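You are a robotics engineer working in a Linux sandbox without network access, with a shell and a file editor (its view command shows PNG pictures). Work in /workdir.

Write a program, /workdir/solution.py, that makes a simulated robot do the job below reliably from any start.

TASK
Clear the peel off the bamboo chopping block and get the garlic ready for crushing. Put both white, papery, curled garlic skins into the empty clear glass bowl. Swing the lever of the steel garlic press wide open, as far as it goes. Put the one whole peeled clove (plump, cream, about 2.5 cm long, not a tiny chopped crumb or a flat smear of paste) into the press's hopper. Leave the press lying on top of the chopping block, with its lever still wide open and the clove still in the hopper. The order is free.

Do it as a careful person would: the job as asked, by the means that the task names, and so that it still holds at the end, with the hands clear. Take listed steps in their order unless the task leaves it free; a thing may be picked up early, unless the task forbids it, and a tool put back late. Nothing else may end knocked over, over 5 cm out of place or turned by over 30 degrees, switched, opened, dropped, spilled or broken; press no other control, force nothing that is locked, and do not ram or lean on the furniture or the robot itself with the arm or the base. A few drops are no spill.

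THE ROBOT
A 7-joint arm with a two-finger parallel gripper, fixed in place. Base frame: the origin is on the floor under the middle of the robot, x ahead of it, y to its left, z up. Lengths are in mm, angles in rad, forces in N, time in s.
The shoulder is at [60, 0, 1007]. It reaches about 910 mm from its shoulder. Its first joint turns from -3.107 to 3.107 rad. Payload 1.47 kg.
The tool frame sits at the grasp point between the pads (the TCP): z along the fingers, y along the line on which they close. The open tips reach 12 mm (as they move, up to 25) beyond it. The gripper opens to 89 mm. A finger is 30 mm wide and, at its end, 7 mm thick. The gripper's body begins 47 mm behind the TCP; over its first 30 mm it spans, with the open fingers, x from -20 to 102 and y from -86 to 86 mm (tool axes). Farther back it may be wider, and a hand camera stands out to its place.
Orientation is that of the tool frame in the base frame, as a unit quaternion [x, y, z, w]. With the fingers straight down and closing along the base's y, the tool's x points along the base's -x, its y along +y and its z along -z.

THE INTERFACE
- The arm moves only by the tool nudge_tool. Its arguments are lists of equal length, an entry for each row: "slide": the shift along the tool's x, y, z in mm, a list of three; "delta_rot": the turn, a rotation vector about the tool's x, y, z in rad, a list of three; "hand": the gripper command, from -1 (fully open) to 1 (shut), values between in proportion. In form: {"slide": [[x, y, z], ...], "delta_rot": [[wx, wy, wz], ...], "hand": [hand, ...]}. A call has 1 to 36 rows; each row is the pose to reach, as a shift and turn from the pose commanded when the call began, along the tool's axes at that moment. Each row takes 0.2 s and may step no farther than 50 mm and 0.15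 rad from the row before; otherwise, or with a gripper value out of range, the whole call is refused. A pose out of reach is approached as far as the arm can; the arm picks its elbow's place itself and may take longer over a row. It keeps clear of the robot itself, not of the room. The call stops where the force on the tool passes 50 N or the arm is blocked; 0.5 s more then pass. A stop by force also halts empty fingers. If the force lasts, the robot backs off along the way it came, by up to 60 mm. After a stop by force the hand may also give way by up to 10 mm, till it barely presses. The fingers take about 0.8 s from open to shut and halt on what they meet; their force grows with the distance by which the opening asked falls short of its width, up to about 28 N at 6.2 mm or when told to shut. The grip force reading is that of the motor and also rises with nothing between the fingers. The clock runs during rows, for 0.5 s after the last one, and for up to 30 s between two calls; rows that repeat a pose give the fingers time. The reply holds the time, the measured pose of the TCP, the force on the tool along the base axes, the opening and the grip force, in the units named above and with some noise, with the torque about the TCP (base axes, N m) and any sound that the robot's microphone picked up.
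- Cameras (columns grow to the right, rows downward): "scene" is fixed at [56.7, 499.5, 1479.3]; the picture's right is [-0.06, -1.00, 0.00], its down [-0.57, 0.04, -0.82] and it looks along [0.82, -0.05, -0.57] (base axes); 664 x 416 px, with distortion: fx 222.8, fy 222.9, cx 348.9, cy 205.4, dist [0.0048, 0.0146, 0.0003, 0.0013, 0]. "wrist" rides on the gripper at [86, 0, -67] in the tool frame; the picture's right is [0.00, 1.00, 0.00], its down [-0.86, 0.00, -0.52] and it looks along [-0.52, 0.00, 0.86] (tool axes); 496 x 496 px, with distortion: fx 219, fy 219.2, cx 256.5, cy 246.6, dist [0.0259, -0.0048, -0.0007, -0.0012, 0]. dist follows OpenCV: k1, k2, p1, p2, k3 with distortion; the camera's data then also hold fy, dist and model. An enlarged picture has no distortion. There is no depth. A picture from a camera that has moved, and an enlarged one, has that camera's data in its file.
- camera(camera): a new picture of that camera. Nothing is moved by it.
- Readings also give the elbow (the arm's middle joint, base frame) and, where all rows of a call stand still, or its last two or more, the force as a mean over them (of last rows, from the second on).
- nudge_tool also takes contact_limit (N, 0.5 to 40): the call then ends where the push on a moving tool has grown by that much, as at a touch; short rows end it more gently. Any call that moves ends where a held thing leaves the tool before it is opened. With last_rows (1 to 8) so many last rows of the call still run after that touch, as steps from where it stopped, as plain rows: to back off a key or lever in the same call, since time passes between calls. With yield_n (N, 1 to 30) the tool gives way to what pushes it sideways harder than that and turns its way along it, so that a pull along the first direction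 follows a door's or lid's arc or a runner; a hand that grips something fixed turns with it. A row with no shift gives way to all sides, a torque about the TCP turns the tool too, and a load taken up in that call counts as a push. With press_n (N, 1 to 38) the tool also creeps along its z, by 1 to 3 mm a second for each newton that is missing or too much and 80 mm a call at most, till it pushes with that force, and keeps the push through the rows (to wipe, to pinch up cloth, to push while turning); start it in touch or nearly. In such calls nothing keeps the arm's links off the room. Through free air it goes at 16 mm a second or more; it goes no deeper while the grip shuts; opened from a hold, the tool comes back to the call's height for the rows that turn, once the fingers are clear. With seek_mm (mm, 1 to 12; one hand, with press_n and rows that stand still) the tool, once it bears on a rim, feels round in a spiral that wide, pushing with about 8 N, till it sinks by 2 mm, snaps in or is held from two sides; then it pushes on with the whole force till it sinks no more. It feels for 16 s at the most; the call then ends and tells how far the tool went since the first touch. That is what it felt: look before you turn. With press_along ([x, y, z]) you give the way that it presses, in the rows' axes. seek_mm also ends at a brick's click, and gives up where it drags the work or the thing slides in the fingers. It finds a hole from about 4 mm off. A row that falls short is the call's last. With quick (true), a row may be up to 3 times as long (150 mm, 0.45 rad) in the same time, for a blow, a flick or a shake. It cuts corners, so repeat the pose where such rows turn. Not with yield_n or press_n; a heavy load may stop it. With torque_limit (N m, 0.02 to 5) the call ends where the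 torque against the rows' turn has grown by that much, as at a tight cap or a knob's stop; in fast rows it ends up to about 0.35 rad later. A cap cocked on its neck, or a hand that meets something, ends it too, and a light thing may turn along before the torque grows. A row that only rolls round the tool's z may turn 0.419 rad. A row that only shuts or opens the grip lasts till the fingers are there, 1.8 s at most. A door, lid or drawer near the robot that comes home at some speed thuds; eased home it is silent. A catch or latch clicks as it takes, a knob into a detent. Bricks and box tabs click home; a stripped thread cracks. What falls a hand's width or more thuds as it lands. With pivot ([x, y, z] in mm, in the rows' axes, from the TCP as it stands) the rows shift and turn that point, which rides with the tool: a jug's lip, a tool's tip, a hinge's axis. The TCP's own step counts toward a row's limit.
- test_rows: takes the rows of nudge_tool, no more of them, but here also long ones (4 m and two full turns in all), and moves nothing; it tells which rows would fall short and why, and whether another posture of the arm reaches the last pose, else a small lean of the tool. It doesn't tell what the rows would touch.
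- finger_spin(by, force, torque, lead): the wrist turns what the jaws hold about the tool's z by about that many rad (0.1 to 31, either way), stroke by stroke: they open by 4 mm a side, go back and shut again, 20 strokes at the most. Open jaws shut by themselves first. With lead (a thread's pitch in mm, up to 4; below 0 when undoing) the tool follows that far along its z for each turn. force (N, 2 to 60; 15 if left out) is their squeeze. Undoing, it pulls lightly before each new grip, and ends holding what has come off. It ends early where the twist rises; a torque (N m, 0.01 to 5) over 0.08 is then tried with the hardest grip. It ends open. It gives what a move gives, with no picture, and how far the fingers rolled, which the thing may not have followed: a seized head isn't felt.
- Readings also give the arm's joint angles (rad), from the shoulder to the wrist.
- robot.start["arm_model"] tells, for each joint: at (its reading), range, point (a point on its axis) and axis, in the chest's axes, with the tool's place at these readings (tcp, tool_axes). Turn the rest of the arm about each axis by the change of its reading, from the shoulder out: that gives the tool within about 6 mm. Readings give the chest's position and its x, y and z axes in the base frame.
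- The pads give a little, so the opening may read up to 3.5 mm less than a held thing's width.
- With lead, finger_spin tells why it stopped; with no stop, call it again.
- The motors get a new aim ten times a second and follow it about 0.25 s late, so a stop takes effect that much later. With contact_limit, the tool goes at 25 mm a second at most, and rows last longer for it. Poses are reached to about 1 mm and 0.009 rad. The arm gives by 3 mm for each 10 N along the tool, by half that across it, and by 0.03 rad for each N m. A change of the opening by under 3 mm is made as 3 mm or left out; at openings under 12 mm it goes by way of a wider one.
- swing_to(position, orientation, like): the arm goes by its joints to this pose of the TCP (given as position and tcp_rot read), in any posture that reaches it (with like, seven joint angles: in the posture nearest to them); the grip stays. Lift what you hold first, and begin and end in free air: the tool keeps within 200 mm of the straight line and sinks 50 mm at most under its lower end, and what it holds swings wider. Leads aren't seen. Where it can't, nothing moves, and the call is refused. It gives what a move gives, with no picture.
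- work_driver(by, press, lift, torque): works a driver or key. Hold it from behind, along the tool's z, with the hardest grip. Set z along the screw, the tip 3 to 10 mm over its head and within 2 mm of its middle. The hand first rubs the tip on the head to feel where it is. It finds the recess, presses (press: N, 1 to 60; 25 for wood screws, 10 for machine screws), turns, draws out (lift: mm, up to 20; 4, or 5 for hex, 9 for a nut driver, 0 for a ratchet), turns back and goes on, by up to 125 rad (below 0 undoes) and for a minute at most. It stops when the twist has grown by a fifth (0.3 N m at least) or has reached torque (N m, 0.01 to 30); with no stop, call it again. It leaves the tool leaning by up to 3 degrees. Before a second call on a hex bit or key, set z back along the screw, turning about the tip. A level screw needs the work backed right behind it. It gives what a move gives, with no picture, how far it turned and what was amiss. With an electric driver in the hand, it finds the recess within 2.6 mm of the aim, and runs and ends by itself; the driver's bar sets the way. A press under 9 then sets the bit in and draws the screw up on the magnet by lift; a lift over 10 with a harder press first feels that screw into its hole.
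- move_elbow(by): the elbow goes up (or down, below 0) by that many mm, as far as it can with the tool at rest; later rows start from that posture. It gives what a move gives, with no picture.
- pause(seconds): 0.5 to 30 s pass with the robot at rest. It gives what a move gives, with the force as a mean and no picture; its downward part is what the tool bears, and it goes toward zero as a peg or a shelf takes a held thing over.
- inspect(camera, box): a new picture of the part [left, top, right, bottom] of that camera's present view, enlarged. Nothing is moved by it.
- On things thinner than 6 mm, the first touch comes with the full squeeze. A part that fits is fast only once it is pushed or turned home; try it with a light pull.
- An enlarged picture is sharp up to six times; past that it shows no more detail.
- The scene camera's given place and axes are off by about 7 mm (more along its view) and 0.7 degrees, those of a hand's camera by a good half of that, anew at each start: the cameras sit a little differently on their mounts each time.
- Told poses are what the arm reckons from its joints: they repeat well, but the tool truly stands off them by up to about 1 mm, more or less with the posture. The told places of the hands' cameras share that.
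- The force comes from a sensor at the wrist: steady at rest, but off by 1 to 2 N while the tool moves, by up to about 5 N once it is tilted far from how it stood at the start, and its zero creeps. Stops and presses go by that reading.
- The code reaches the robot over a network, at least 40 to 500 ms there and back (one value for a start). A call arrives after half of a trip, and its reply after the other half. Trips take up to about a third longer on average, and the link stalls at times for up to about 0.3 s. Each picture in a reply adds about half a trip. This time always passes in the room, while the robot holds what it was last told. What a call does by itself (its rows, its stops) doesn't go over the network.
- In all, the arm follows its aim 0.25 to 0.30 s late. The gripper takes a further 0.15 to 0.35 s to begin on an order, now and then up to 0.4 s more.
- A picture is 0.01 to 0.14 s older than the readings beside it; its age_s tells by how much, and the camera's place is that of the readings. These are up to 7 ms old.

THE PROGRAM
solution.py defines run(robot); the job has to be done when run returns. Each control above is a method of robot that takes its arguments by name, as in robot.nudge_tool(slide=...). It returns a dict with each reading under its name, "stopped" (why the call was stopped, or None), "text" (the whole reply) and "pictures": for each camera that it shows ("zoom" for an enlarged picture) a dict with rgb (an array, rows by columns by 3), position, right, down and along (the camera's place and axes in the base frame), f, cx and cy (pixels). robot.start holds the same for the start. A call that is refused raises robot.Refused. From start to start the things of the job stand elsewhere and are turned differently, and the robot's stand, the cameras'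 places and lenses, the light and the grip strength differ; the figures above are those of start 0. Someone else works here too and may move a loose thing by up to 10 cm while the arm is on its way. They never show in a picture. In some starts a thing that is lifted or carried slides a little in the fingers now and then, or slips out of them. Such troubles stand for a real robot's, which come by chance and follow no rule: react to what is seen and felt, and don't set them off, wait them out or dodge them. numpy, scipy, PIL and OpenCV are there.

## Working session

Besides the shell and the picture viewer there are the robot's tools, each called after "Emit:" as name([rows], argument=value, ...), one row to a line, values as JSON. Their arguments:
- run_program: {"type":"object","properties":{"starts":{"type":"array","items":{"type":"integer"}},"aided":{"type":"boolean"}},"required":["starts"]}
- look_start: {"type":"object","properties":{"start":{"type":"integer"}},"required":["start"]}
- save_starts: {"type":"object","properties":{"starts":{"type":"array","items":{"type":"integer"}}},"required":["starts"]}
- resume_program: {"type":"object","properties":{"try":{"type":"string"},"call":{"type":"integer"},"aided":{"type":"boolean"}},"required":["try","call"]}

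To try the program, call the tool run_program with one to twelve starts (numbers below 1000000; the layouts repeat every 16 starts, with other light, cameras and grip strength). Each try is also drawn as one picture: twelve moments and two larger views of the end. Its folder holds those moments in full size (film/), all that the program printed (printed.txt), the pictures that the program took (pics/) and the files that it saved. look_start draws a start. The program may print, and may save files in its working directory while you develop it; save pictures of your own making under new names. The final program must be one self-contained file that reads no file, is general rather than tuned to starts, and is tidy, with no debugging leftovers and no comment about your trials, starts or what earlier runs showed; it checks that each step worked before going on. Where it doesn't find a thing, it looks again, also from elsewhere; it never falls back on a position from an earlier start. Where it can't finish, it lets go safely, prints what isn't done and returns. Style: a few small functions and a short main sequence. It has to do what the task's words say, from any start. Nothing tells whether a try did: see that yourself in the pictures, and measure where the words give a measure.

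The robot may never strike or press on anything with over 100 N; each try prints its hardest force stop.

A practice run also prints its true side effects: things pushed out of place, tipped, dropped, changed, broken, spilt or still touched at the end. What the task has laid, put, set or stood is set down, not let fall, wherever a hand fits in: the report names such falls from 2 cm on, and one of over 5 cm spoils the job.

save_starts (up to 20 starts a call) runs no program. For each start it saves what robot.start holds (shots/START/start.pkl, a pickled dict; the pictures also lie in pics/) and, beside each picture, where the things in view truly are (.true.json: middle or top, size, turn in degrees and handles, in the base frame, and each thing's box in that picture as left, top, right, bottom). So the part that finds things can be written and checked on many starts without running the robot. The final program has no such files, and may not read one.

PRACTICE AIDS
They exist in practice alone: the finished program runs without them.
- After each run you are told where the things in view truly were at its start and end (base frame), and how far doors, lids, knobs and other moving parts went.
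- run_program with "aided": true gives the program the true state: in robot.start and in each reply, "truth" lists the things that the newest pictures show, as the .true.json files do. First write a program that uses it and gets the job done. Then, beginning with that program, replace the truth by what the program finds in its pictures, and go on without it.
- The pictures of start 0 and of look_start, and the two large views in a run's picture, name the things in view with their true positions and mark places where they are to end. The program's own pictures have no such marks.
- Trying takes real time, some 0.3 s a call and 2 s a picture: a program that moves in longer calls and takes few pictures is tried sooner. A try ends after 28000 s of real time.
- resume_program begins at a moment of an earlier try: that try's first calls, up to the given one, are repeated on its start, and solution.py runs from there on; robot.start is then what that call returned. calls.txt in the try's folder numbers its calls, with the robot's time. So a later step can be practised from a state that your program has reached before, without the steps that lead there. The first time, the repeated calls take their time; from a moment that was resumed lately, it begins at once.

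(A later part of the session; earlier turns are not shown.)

View /workdir/tmp/m.png

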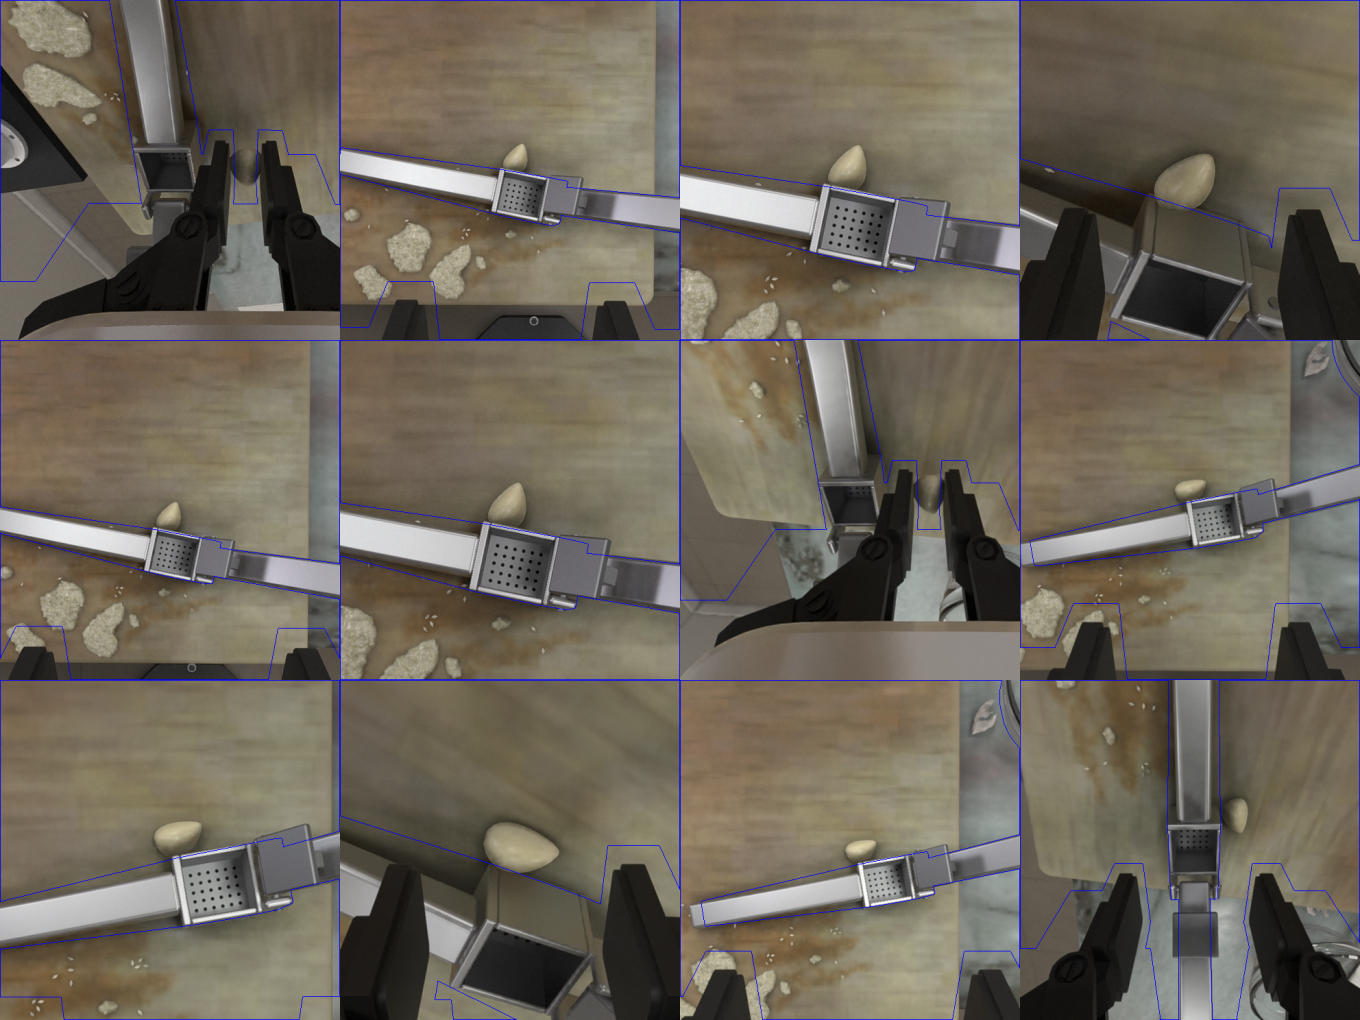

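```bash
cd /workdir; cat -n dev/main.py | sed -n 1,540p
```

```text
     1	"""Puts the garlic skins into the glass bowl, lays the press open on the chopping block and loads the clove.
     2	
     3	Lengths are in mm, angles in rad. A pose of the hand is [x, y, z of the finger tips, yaw, lean along x, lean along y].
     4	A place of a thing is [x, y, z of what it stands on, heading]; the press's origin is under its hinge.
     5	"""
     6	from contextlib import suppress
     7	from functools import partial
     8	from itertools import chain, product
     9	from types import SimpleNamespace
    10	
    11	import cv2
    12	import numpy as np
    13	from scipy import ndimage
    14	from scipy.optimize import least_squares
    15	from scipy.spatial.transform import Rotation
    16	
    17	UP = np.array([0.0, 0.0, 1.0])
    18	FULL_OPEN, PINCH_OPEN, TIP_LENGTH = 89.0, 33.0, 25.0
    19	WRIST_BACK, WRIST_SIDE, ARM_REACH = 272.0, 76.0, 644.0
    20	CAMERA_FROM_TIPS, CAMERA_TILT = np.array([86.0, 0.0, -92.0]), 0.54
    21	SURVEY = [((370, -220, 320), np.pi, -CAMERA_TILT), ((370, 220, 320), np.pi, -CAMERA_TILT),
    22	          ((440, 30, 270), np.pi / 2, 0.0), ((440, -30, 270), 3 * np.pi / 2, 0.0)]
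    23	SURVEY_SHIFTS = [(0, 0, 0), (60, -130, 30), (60, 130, 30)]
    24	VIEWPOINTS = [(-60, 0, 0), (-70, 80, 0), (-70, -80, 0), (50, 0, 0)]
    25	WORK_MIDDLE, WORK_HALF = (550, 0), (330, 600)
    26	
    27	BLOCK_HALF, BLOCK_HEIGHT = np.array([175.0, 225.0]), 43.0
    28	BOWL_RADIUS, BOWL_HEIGHT, BOWL_FLOOR = 70.0, 65.0, 5.0
    29	HINGE, HOPPER, PRESS_GRIP = np.array([0, 0, 35.5]), np.array([25.0, 0, 29]), np.array([31.0, 0, 6])
    30	PRESS_LENGTH, LEVER_GRIP, ROLL_GRIP, LEVER_SLANT, WIDE_OPEN = 181.0, 125.0, 150.0, np.radians(67), np.radians(140)
    31	# Length, width, and brightness, yellowness and olive tint against the wood, each with its spread.
    32	LOOKS = {"skin": ((32, 17.5, 0.15, -0.22, -0.12), (5, 2.8, 0.21, 0.035, 0.025)),
    33	         "clove": ((25.5, 18.5, 0.18, -0.05, 0.03), (3.5, 2.2, 0.21, 0.02, 0.018))}
    34	
    35	
    36	class Setback(Exception):
    37	    """A step did not work out; the hand lets go, and the step begins again with a new look."""
    38	
    39	
    40	class Missing(Setback):
    41	    """A thing was looked for from all sides in vain; the step is given up."""
    42	
    43	
    44	def expect(condition, complaint):
    45	    if not condition:
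    46	        raise Setback(complaint)
    47	
    48	
    49	# ---------------------------------------------------------------- geometry
    50	
    51	def heading(angle):
    52	    return np.stack([np.cos(angle), np.sin(angle), np.zeros_like(angle)], -1)
    53	
    54	
    55	def wrap(angle, period=2 * np.pi):
    56	    return (angle + period / 2) % period - period / 2
    57	
    58	
    59	def apart(a, b):
    60	    """Distance seen from above."""
    61	    return np.linalg.norm(a[..., :2] - b[..., :2], axis=-1)
    62	
    63	
    64	def off_line(point, start, end):
    65	    """Distance from a line segment, seen from above."""
    66	    start, way = start[..., :2], end[..., :2] - start[..., :2]
    67	    share = np.clip(np.sum((point[..., :2] - start) * way, -1) / (np.sum(way ** 2, -1) + 1e-9), 0, 1)
    68	    return apart(start + share[..., None] * way, point)
    69	
    70	
    71	def placed(points, place):
    72	    """Points of a thing in the base frame, for one place or for many."""
    73	    points, place = np.asarray(points, float), np.asarray(place, float)
    74	    place = place.reshape(place.shape[:-1] + (1,) * (points.ndim - 1) + (4,))
    75	    flat = (points[..., 0] + 1j * points[..., 1]) * np.exp(1j * place[..., 3])
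    76	    return np.stack([flat.real, flat.imag, points[..., 2] + 0 * flat.real], -1) + place[..., :3]
    77	
    78	
    79	def relative(points, place):
    80	    """Points of the base frame in the axes of a thing."""
    81	    return placed(points - place[:3], [0, 0, 0, -place[3]])
    82	
    83	
    84	def grid(middle, half, step):
    85	    x, y = np.meshgrid(*(np.arange(-h, h + step / 2, step) for h in np.broadcast_to(half, 2)))
    86	    return np.stack([x, y, 0 * x], -1) + middle[:3]
    87	
    88	
    89	def pose_at(tips, yaw, pitch=0.0):
    90	    return np.r_[tips, yaw, pitch * heading(yaw)[:2]]
    91	
    92	
    93	def raised(pose, by):
    94	    return pose + np.r_[by * UP, 0, 0, 0]
    95	
    96	
    97	def tool_axes(pose):
    98	    return (Rotation.from_rotvec([pose[5], -pose[4], 0]) * Rotation.from_euler("ZY", [pose[3], np.pi])).as_matrix()
    99	
   100	
   101	def backed(pose, by):
   102	    return pose - np.r_[by * tool_axes(pose)[:, 2], 0, 0, 0]
   103	
   104	
   105	# ---------------------------------------------------------------- the hand's camera
   106	
   107	class View:
   108	    """A picture of the hand's camera; mount is the error of the camera's told place and axes."""
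   109	
   110	    def __init__(self, picture, tcp, axes, opening, mount):
   111	        self.rgb, self.tcp, self.axes, self.opening = picture["rgb"], tcp, axes, opening
   112	        self.lens = np.array([[picture["f"], 0, picture["cx"]], [0, picture.get("fy", picture["f"]), picture["cy"]],
   113	                              [0, 0, 1]])
   114	        self.dist = np.array(picture.get("dist", np.zeros(5)), float)
   115	        self.told = picture["position"], np.stack([picture[k] for k in ("right", "down", "along")], 1)
   116	        r, g, b = np.log(cv2.GaussianBlur(self.rgb.astype(np.float32), (0, 0), 0.7) + 4).transpose(2, 0, 1)
   117	        self.tones = np.dstack([(r + g + b) / 3, (r + g) / 2 - b, r - g])
   118	        self.edges = edge_field(self.tones, 1.5)
   119	        self.remount(mount)
   120	        self.hide_hand()
   121	
   122	    def remount(self, mount):
   123	        position, frame = self.told
   124	        self.position = position + frame @ mount[:3]
   125	        self.frame = frame @ Rotation.from_rotvec(mount[3:]).as_matrix()
   126	
   127	    def project(self, points):
   128	        local = (points - self.position) @ self.frame
   129	        x, y = np.moveaxis(np.clip(local[..., :2] / np.maximum(local[..., 2:], 1.0), -2.5, 2.5), -1, 0)
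   130	        k1, k2, p1, p2, _ = self.dist
   131	        r2 = x * x + y * y
   132	        radial = 1 + k1 * r2 + k2 * r2 * r2
   133	        bent = np.stack([x * radial + 2 * p1 * x * y + p2 * (r2 + 2 * x * x),
   134	                         y * radial + 2 * p2 * x * y + p1 * (r2 + 2 * y * y)], -1)
   135	        return bent * np.diag(self.lens)[:2] + self.lens[:2, 2]
   136	
   137	    def sights(self, pixels):
   138	        """Unit rays through pixels, in the camera's axes."""
   139	        flat = cv2.undistortPoints(np.reshape(pixels, (-1, 1, 2)).astype(float), self.lens, self.dist)[:, 0]
   140	        rays = np.c_[flat, np.ones(len(flat))]
   141	        return rays / np.linalg.norm(rays, axis=1, keepdims=True)
   142	
   143	    def sample(self, image, points):
   144	        return cv2.remap(image, self.project(points).astype(np.float32), None, cv2.INTER_LINEAR)
   145	
   146	    def hide(self, points):
   147	        cv2.fillConvexPoly(self.free, cv2.convexHull(self.project(points).reshape(-1, 2).astype(np.int32)), 0)
   148	
   149	    def hide_hand(self):
   150	        self.free = np.ones(self.rgb.shape[:2], np.uint8)
   151	        gap = self.opening / 2
   152	        tip = np.sqrt(55 ** 2 - (gap - 9) ** 2) - 28
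   153	        boxes = [((-22, 24), (-95, 95), (-60, -42))]
   154	        for side in (-1, 1):
   155	            boxes += [((-18, 18), side * np.array([gap - 2, gap + 10]), (-30, tip)),
   156	                      ((-18, 18), side * np.array([gap - 2, gap + 22]), (-45, tip - 18)),
   157	                      ((-18, 20), side * np.array([gap - 12, gap + 44]), (-55, tip - 45))]
   158	        for box in boxes:
   159	            self.hide(np.stack(np.meshgrid(*box), -1) @ self.axes.T + self.tcp)
   160	
   161	
   162	def matched_sights(views):
   163	    sift = cv2.SIFT_create(1500, contrastThreshold=0.008)
   164	    found = [sift.detectAndCompute(cv2.cvtColor(v.rgb, cv2.COLOR_RGB2GRAY), v.free) for v in views]
   165	    pairs = []
   166	    for i, j in zip(*np.tril_indices(len(views), -1)):
   167	        good = [a for a, b in cv2.BFMatcher().knnMatch(found[i][1], found[j][1], k=2) if a.distance < 0.8 * b.distance]
   168	        if good:
   169	            pairs.append((views[i], views[i].sights([found[i][0][m.queryIdx].pt for m in good]),
   170	                          views[j], views[j].sights([found[j][0][m.trainIdx].pt for m in good])))
   171	    return pairs
   172	
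   173	
   174	def cross_sights(pairs):
   175	    """Where each pair of rays comes closest, and the angle by which they miss."""
   176	    points, misses = [], []
   177	    for first, a, second, b in pairs:
   178	        a, b, base = a @ first.frame.T, b @ second.frame.T, second.position - first.position
   179	        normal = np.cross(a, b)
   180	        square = np.sum(normal ** 2, 1) + 1e-9
   181	        far_a, far_b = (np.sum(np.cross(base, ray) * normal, 1) / square for ray in (b, a))
   182	        points.append((first.position + far_a[:, None] * a + second.position + far_b[:, None] * b) / 2)
   183	        misses.append(normal @ base / np.sqrt(square) / np.hypot(far_a, far_b))
   184	    return np.concatenate(points), np.concatenate(misses)
   185	
   186	
   187	def calibrate(views):
   188	    """The mount that makes the views agree, and the heights of the points that they share."""
   189	    pairs, scale, error = matched_sights(views), np.repeat([3, 0.006], 3), np.zeros(6)
   190	
   191	    def misses(guess, keep):
   192	        for view in views:
   193	            view.remount(guess * scale)
   194	        return np.r_[cross_sights(pairs)[1][keep] / 0.0015, guess]
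   195	
   196	    for gate in (0.03, 0.008, 0.004):
   197	        points, miss = cross_sights(pairs)
   198	        keep = (np.abs(miss) < gate) & (np.abs(points[:, 2] - np.median(points[:, 2])) < 120)
   199	        error = least_squares(misses, error, args=(keep,), loss="cauchy", f_scale=gate / 0.004).x
   200	        misses(error, keep)
   201	    return error * scale, cross_sights(pairs)[0][keep, 2]
   202	
   203	
   204	def counter_height(heights):
   205	    """The level with the most points on it and on a block's top above it."""
   206	    levels = np.arange(heights.min(), heights.max(), 0.5)[:, None]
   207	    votes = [np.exp(-((heights - levels - step) / 4) ** 2).sum(1) for step in (0, BLOCK_HEIGHT)]
   208	    return levels[np.argmax(votes[0] * votes[1]), 0]
   209	
   210	
   211	# ---------------------------------------------------------------- rigid things, found by their edges
   212	
   213	def wire(*lines, step, weight=1.0):
   214	    """Strokes along lines and their mirror images, each as two ends of x, y, z and a weight (below 0: no edge)."""
   215	    strokes = []
   216	    for line in lines:
   217	        for a, b in zip(line[:-1], line[1:]):
   218	            stops = np.linspace([*a, weight], [*b, weight], max(2, round(np.linalg.norm(np.subtract(a, b)) / step) + 1))
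   219	            strokes += list(zip(stops[:-1], stops[1:]))
   220	    return np.concatenate([strokes, np.multiply(strokes, [1, -1, 1, 1])])
   221	
   222	
   223	def lever_wire(angle):
   224	    """The sides of the lever's upper face, which is its back when shut and its belly when thrown over."""
   225	    face = 41 if angle < np.pi / 2 else 29
   226	    strokes = wire([(-4, 9.5, face), (PRESS_LENGTH, 9.5, face + 2)], step=6)
   227	    strokes[..., :3] = (strokes[..., :3] - HINGE) @ Rotation.from_euler("y", angle).as_matrix() + HINGE
   228	    return strokes
   229	
   230	
   231	# A model is a list of parts, all of which have to show.
   232	BLOCK = [wire(BLOCK_HALF[[0, 1, 1]] * [(1, 0, 0), (1, 1, 0), (-1, 1, 0), (-1, 0, 0)], step=12)]
   233	BOWL = [wire((BOWL_RADIUS - 1) * heading(np.linspace(0, np.pi, 37)) + (BOWL_HEIGHT - 1) * UP, step=6)]
   234	HOPPER_SIDES = wire([(7.5, 10, 29), (7.5, 15.5, 29), (42.5, 15.5, 29), (42.5, 10, 29)], [(-6, 15, 40), (6, 15, 40)], step=2.5)
   235	SHUT_PRESS = [HOPPER_SIDES,
   236	              np.concatenate([lever_wire(0), wire([(5, 2, 41), (175, 2, 43)], step=6, weight=-0.7),
   237	                              wire([(-40, 9.5, 41), (-14, 9.5, 41)], [(191, 9.5, 43), (217, 9.5, 43)], step=5, weight=-1)]),
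   238	              wire([(-4, 0, 41), (-4, 9, 41)], [(PRESS_LENGTH, 0, 43), (PRESS_LENGTH, 9, 43)], step=2.5)]
   239	OPEN_PRESS = [HOPPER_SIDES,
   240	              wire([(7.5, 0, 29), (7.5, 10, 29)], [(42.5, 0, 29), (42.5, 10, 29)], step=1.5),
   241	              wire([(46, 9.5, 28), (105, 9.5, 15), (180, 9.5, 8.5)], step=8)]
   242	PRESS_PROFILE = [[[(7.5, 15.5, 29), (7.5, 15.5, 0), (44, 15.5, 0), (44, 15.5, 11)], [(6, 15, 40), (-6, 15, 40), (-6, 15, 24)]],
   243	                 [[(8, 9.5, 42), (PRESS_LENGTH, 9.5, 44), (PRESS_LENGTH, 9.5, 36), (50, 9.5, 33)]],
   244	                 [[(47, 9.5, 24), (105, 9.5, 14), (180, 9.5, 7.5), (180, 9.5, 0), (105, 9.5, 4), (47, 9.5, 11)]]]
   245	
   246	
   247	def shut_lie(side, pitch):
   248	    """The model and the grip of a shut press that is rolled onto a side (-1, 0, 1) and pitched handle down."""
   249	    turn = Rotation.from_euler("xy", [side * np.pi / 2, pitch + 0.04 * abs(side)]).as_matrix()
   250	    profile = [np.split(wire(*lines, step=5), 2)[int(side < 0)] for lines in PRESS_PROFILE]
   251	    rise = -np.min(np.concatenate(profile)[..., :3] * (1, -1, 1) @ turn[2]) * UP
   252	    model = [np.dstack([part[..., :3] @ turn.T + rise, part[..., 3:]]) for part in (profile if side else SHUT_PRESS)]
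   253	    grip = turn @ ((70, -8 * side, 25) if side else PRESS_GRIP) + rise
   254	    return SimpleNamespace(model=model, grip=grip, side=side, pitch=pitch, shut=True)
   255	
   256	
   257	UPRIGHT = [shut_lie(0, 0), SimpleNamespace(model=OPEN_PRESS, grip=PRESS_GRIP, side=0, pitch=0, shut=False)]
   258	FALLEN = [shut_lie(side, pitch) for side in (0, -1, 1) for pitch in (0, 0.33, -0.28, -0.42) if side or pitch]
   259	
   260	
   261	def edge_field(tones, blur):
   262	    """How clearly an edge runs through each pixel, as a vector that points along twice its direction."""
   263	    down, across = np.gradient(cv2.GaussianBlur(tones[..., :2], (0, 0), 0.6), axis=(0, 1))
   264	    slope = across + 1j * down
   265	    field = -np.sum(slope ** 2, 2) / (np.sum(np.abs(slope) ** 2, 2) + 0.05 ** 2)
   266	    return cv2.GaussianBlur(np.dstack([field.real, field.imag]), (0, 0), blur)
   267	
   268	
   269	def stroke_vectors(ends, strokes):
   270	    """The edge field that strokes with these ends would have."""
   271	    way = ends[..., 1, :] - ends[..., 0, :]
   272	    return heading(2 * np.arctan2(way[..., 1], way[..., 0]))[..., :2] * strokes[:, 0, 3:]
   273	
   274	
   275	def disc(radius):
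   276	    return cv2.getStructuringElement(cv2.MORPH_ELLIPSE, (2 * radius + 1,) * 2)
   277	
   278	
   279	def sweep(views, model, middle, half, count=3, turns=np.arange(0, 2 * np.pi, 0.05), step=2.0):
   280	    """The likeliest rough places of a model on the level of middle."""
   281	    strokes = np.concatenate(model)
   282	    reach = int(np.hypot(*strokes[..., :2].T).max() / step) + 2
   283	    points = grid(middle[:3] + np.median(strokes[..., 2]) * UP, np.add(half, reach * step), step)
   284	    seen = [cv2.erode(v.sample(v.free, points), disc(3))[..., None] for v in views]
   285	    field = sum(edge_field(v.sample(v.tones, points), 0.7) * s for v, s in zip(views, seen)) / (sum(seen) + np.float32(0.5))
   286	    scores = []
   287	    for ends in placed(strokes, np.outer(turns, [0, 0, 0, 1])):
   288	        stencil = np.zeros((2 * reach + 1, 2 * reach + 1, 2), np.float32)
   289	        x, y, _ = np.round(ends.mean(1).T / step).astype(int) + reach
   290	        np.add.at(stencil, (y, x), stroke_vectors(ends, strokes))
   291	        scores.append(cv2.matchTemplate(field, stencil, cv2.TM_CCORR))
   292	    best, turn, places = np.max(scores, 0), np.argmax(scores, 0), []
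   293	    for _ in range(count):
   294	        y, x = np.unravel_index(best.argmax(), best.shape)
   295	        places.append(np.r_[points[y + reach, x + reach, :2], middle[2], turns[turn[y, x]]])
   296	        cv2.circle(best, (int(x), int(y)), int(30 / step), 0, -1)
   297	    return places
   298	
   299	
   300	def agreement(views, model, places):
   301	    """How well the views show the model at each of the places, from 0 to 1."""
   302	    parts = []
   303	    for strokes in model:
   304	        total, count = 0.3, 1.0
   305	        for view in views:
   306	            ends = view.project(placed(strokes, places))
   307	            pixels = ends.mean(-2).astype(np.float32)
   308	            seen, edges = (cv2.remap(image, pixels, None, cv2.INTER_LINEAR) for image in (view.free, view.edges))
   309	            total = total + np.sum(seen * np.sum(edges * stroke_vectors(ends, strokes), -1), 1)
   310	            count = count + np.sum(seen * (strokes[:, 0, 3] > 0), 1)
   311	        parts.append(np.clip(total / count, 0.02, 1))
   312	    return np.exp(np.mean(np.log(parts), 0))
   313	
   314	
   315	def settle(views, model, place):
   316	    """The place near the given one at which the model agrees best, and its agreement."""
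   317	    steps = np.linspace(-1, 1, 9)
   318	    steps = np.stack(np.meshgrid(steps, steps, 0, 1.5 * steps / np.concatenate(model).max()), -1).reshape(-1, 4)
   319	    for span in (6, 6, 3, 1):
   320	        scores = agreement(views, model, place + span * steps)
   321	        place = place + span * steps[scores.argmax()]
   322	    return SimpleNamespace(place=place, score=scores.max(), model=model)
   323	
   324	
   325	# ---------------------------------------------------------------- bits of garlic, found by their outlines
   326	
   327	def crispness(tones, seen):
   328	    """How far the slopes of the colour stand out of the ground's grain."""
   329	    tones = np.dstack([cv2.GaussianBlur(tones[..., k], (0, 0), blur) for k, blur in enumerate((0.8, 1.3, 1.3))])
   330	    slopes = np.stack(np.gradient(tones - cv2.GaussianBlur(tones, (0, 0), 3), axis=(0, 1)), 2)
   331	    plain = seen
   332	    for _ in range(4):
   333	        weights = np.linalg.inv(np.cov(slopes[plain][::7].reshape(-1, 3).T)).astype(np.float32)
   334	        crisp = np.sqrt(np.sum(slopes @ weights * slopes, (2, 3)) / 6)
   335	        plain = seen & (crisp < 2)
   336	    return crisp * seen
   337	
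   338	
   339	def enclosed(edges):
   340	    patches, _ = ndimage.label(cv2.morphologyEx(np.uint8(edges), cv2.MORPH_CLOSE, disc(3)) == 0)
   341	    ground = (np.bincount(patches.ravel())[patches] > 4000) & (patches > 0)
   342	    return cv2.dilate(cv2.erode(np.uint8(~ground), disc(11)), disc(8))
   343	
   344	
   345	def outlines(mask):
   346	    return cv2.findContours(np.uint8(mask), cv2.RETR_LIST, cv2.CHAIN_APPROX_NONE)[0]
   347	
   348	
   349	def smooth_patches(edges):
   350	    """Outlines of what lies between the edges, also where these have a gap; they part a bit from its neighbours."""
   351	    cores, _ = ndimage.label(cv2.erode(np.uint8(~edges), disc(8)))
   352	    areas = np.bincount(cores.ravel())
   353	    return [outlines(cv2.dilate(np.uint8(cores == k), disc(11)))[0] for k in np.flatnonzero((areas > 30) & (areas < 1500))]
   354	
   355	
   356	def describe(points, tones, sharpness):
   357	    light, yellow, red = np.median(tones, 0)
   358	    unlike = np.linalg.norm(tones[:, 1:] - (yellow, red), axis=1)
   359	    points = points[unlike <= max(0.1, np.median(unlike))]
   360	    spread, axes = np.linalg.eigh(np.cov(points[:, :2].T))
   361	    size = 4 * np.sqrt(spread[::-1])
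   362	    looks = np.r_[size, light, yellow, yellow - red]
   363	    misfits = {kind: np.sum(((looks - usual) / leeway) ** 2) for kind, (usual, leeway) in LOOKS.items()}
   364	    kind, score = min(misfits, key=misfits.get), sharpness * np.sqrt(len(points) / 1400)
   365	    likely = misfits[kind] < min(11, 5 * (score - 2.2))
   366	    return SimpleNamespace(place=np.r_[points.mean(0), np.arctan2(axes[1, 1], axes[0, 1])], size=size, looks=looks,
   367	                           score=score, misfit=misfits[kind], kind=kind if likely else "scrap")
   368	
   369	
   370	def find_bits(view, middle, half, wood):
   371	    """The small things that lie on the level of middle, the clearest first."""
   372	    points = grid(middle, half, 0.5)
   373	    seen = cv2.erode(view.sample(view.free, points + 7 * UP), disc(6)) > 0
   374	    if seen.mean() < 0.05:
   375	        return []
   376	    tones = view.sample(view.tones, points + 7 * UP)
   377	    crisp = crispness(tones, seen)
   378	    ridge = np.log(cv2.dilate(crisp, disc(2)) + 0.1)
   379	    tones = cv2.GaussianBlur(tones, (0, 0), 1.5) - wood
   380	    pale = cv2.morphologyEx(np.uint8(seen & (tones[..., 2] - tones[..., 1] > 0.07)), cv2.MORPH_OPEN, disc(5))
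   381	    whole, bits = ndimage.binary_erosion(seen), []
   382	
   383	    def described(*lists):
   384	        for outline in chain(*lists):
   385	            rim = outline[:, 0, 1], outline[:, 0, 0]
   386	            if 200 < cv2.contourArea(outline) < 9000 and whole[rim].all():
   387	                blob = cv2.drawContours(np.zeros_like(pale), [outline], 0, 1, -1) > 0
   388	                yield describe(points[blob], tones[blob], np.exp(ridge[rim].mean()))
   389	
   390	    found = list(described(outlines(pale), *(outlines(enclosed(crisp > level)) for level in (1.9, 2.4, 3, 4, 5.5))))
   391	    found += [b for b in described(*(smooth_patches(crisp > level) for level in (2.4, 3, 4))) if b.kind == "clove"]
   392	    for bit in sorted(found, key=lambda b: (b.kind == "scrap", -b.score)):
   393	        if bit.score > 2.2 and all(apart(bit.place, other.place) > 14 for other in bits):
   394	            bits.append(bit)
   395	    return bits
   396	
   397	
   398	def bit_outline(bit):
   399	    return placed(heading(np.arange(0, 2 * np.pi, 0.2)) * np.r_[bit.size / 2, 0] + 7 * UP, bit.place)
   400	
   401	
   402	# ---------------------------------------------------------------- the arm
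   403	
   404	class Arm:
   405	    def __init__(self, robot):
   406	        self.robot, self.state, self.jaws, self.mount = robot, robot.start, FULL_OPEN, np.zeros(6)
   407	        self.shoulder = np.array(robot.start["chest position"]) + robot.start["arm_model"]["point"][0]
   408	        self.safe_height = self.shoulder[2] + 140
   409	        self.finder = View(robot.start["pictures"]["wrist"], self.tcp, self.axes, self.jaws, self.mount)
   410	
   411	    @property
   412	    def tcp(self):
   413	        return np.array(self.state["position"], float)
   414	
   415	    @property
   416	    def axes(self):
   417	        return Rotation.from_quat(self.state["tcp_rot"]).as_matrix()
   418	
   419	    @property
   420	    def pose(self):
   421	        _, y, z = self.axes.T
   422	        lean = z[:2] / np.sinc(np.arccos(np.clip(-z[2], -1, 1)) / np.pi)
   423	        y = Rotation.from_rotvec([-lean[1], lean[0], 0]).apply(y)
   424	        wound = self.easy_yaw(self.tcp) - self.state["joint angles"][6]
   425	        return np.r_[self.tcp + TIP_LENGTH * z, wound + wrap(np.arctan2(-y[0], y[1]) - wound), lean]
   426	
   427	    @property
   428	    def holding(self):
   429	        return self.state["gripper_force"] > 2.5 and self.state["opening"] > 4
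   430	
   431	    def bearing(self, point):
   432	        return np.arctan2(point[..., 1] - self.shoulder[1], point[..., 0] - self.shoulder[0])
   433	
   434	    def easy_yaw(self, point, like=None, period=2 * np.pi):
   435	        """The yaw in the middle of the wrist's range over a point, or the nearest to it that equals like."""
   436	        middle = self.bearing(point) + np.pi
   437	        return middle if like is None else middle + wrap(like - middle, period)
   438	
   439	    def spare_reach(self, tips, along):
   440	        wrist = tips - WRIST_BACK * along - self.shoulder
   441	        axial = np.sum(wrist * along, -1)
   442	        return ARM_REACH - np.hypot(axial, np.sqrt(np.sum(wrist ** 2, -1) - axial ** 2) - WRIST_SIDE)
   443	
   444	    def in_reach(self, pose):
   445	        """The pose, leant outward as far as it takes to reach it."""
   446	        for lean in np.arange(0, 0.8, 0.02):
   447	            leant = pose + np.r_[0, 0, 0, 0, lean * heading(self.bearing(pose))[:2]]
   448	            if self.spare_reach(leant[:3], tool_axes(leant)[:, 2]) >= 0:
   449	                break
   450	        return leant
   451	
   452	    def nudge(self, slides, turns, **limits):
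   453	        self.state = self.robot.nudge_tool(slide=np.array(slides).tolist(), delta_rot=np.array(turns).tolist(),
   454	                                           hand=[float(1 - 2 * self.jaws / FULL_OPEN)] * len(slides), **limits)
   455	
   456	    def set_jaws(self, opening):
   457	        self.jaws = opening
   458	        self.nudge(np.zeros((3, 3)), np.zeros((3, 3)))
   459	
   460	    def follow(self, poses, step=40.0, turn=0.13, **limits):
   461	        """Moves through the poses; tells whether it came to their end."""
   462	        path = [self.pose]
   463	        for pose in map(self.in_reach, poses):
   464	            way = pose - path[-1]
   465	            count = np.ceil(max(np.linalg.norm(way[:3]) / step, (abs(way[3]) + np.hypot(*way[4:])) / turn, 1))
   466	            path += list(np.linspace(path[-1], pose, int(count) + 1)[1:])
   467	        for first in range(1, len(path), 36):
   468	            rows, tcp, axes = path[first:first + 36], self.tcp, self.axes
   469	            self.nudge([(row[:3] - TIP_LENGTH * tool_axes(row)[:, 2] - tcp) @ axes for row in rows],
   470	                       [Rotation.from_matrix(axes.T @ tool_axes(row)).as_rotvec() for row in rows], **limits)
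   471	            miss = self.pose - rows[-1]
   472	            if self.state["stopped"] or np.linalg.norm(miss[:3]) > 12 or np.linalg.norm(miss[3:]) > 0.08:
   473	                return False
   474	        return True
   475	
   476	    def shift(self, by, **how):
   477	        return self.follow([self.pose + np.r_[by, 0, 0, 0]], **how)
   478	
   479	    def swing(self, pose):
   480	        """Goes by the joints, into a posture with the elbow up; where that is refused it stays."""
   481	        axes = tool_axes(pose)
   482	        like = [self.bearing(pose), 0.2, 0, 1.7, 0, 1.3, self.easy_yaw(pose) - pose[3]]
   483	        with suppress(self.robot.Refused):
   484	            self.state = self.robot.swing_to(position=(pose[:3] - TIP_LENGTH * axes[:, 2]).tolist(),
   485	                                             orientation=Rotation.from_matrix(axes).as_quat().tolist(),
   486	                                             like=np.clip(like, -3, 3).tolist())
   487	
   488	    def rise(self):
   489	        return self.pose[2] > self.safe_height - 10 or self.shift((self.safe_height - self.pose[2]) * UP)
   490	
   491	    def travel(self, pose, jaws=None):
   492	        """Goes to a pose by way of a height at which nothing is in the way, and sets the jaws up there."""
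   493	        expect(self.rise(), "the hand could not rise")
   494	        above = self.in_reach(np.r_[pose[:2], max(pose[2], self.safe_height), pose[3:]])
   495	        if not self.holding:
   496	            self.swing(above)
   497	            self.jaws = jaws or self.jaws
   498	        expect(self.follow([above, pose]), "the hand did not get where it was going")
   499	
   500	    def carry(self, tips, yaw=None, **how):
   501	        """Moves what is held; a small slide in the fingers only interrupts the move."""
   502	        for _ in range(3):
   503	            arrived = self.follow([pose_at(tips, self.pose[3] if yaw is None else yaw)], **{"step": 20, "turn": 0.1, **how})
   504	            expect(self.holding, "what was carried slipped out")
   505	            if arrived:
   506	                return
   507	        raise Setback("the way is blocked")
   508	
   509	    def lower(self, tips, slack, touch=2):
   510	        """Feels its way down over the last slack mm; gives the height over tips at which it stopped."""
   511	        yaw = self.pose[3]
   512	        if self.follow([pose_at(tips + slack * UP, yaw)], step=10, contact_limit=touch + 1):
   513	            self.follow([pose_at(tips - 5 * UP, yaw)], step=2, contact_limit=touch)
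   514	        return self.pose[2] - tips[2]
   515	
   516	    def pinch(self, lift, force):
   517	        """Rises by lift (below 0: bears down) and shuts the jaws bit by bit, no farther than the force takes."""
   518	        self.shift(lift * UP)
   519	        for opening in np.arange(self.jaws - 7, 6, -3.1):
   520	            self.set_jaws(opening)
   521	            expect(not self.state["stopped"], "the thing slid away between the fingers")
   522	            if self.state["gripper_force"] > force:
   523	                self.set_jaws(opening)
   524	                if self.state["gripper_force"] > force:
   525	                    return
   526	        raise Setback("nothing came between the fingers")
   527	
   528	    def release(self):
   529	        self.set_jaws(min(FULL_OPEN, self.state["opening"] + 15))
   530	
   531	    def let_go(self):
   532	        """Sets down whatever is held, and rises clear."""
   533	        if self.holding:
   534	            self.shift(-330 * UP, step=5, contact_limit=3)
   535	        self.release()
   536	        self.rise()
   537	
   538	    def view(self, point=None, half=None):
   539	        """A picture of the hand's camera, enlarged around a point if one is given."""
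   540	        if point is None:
```

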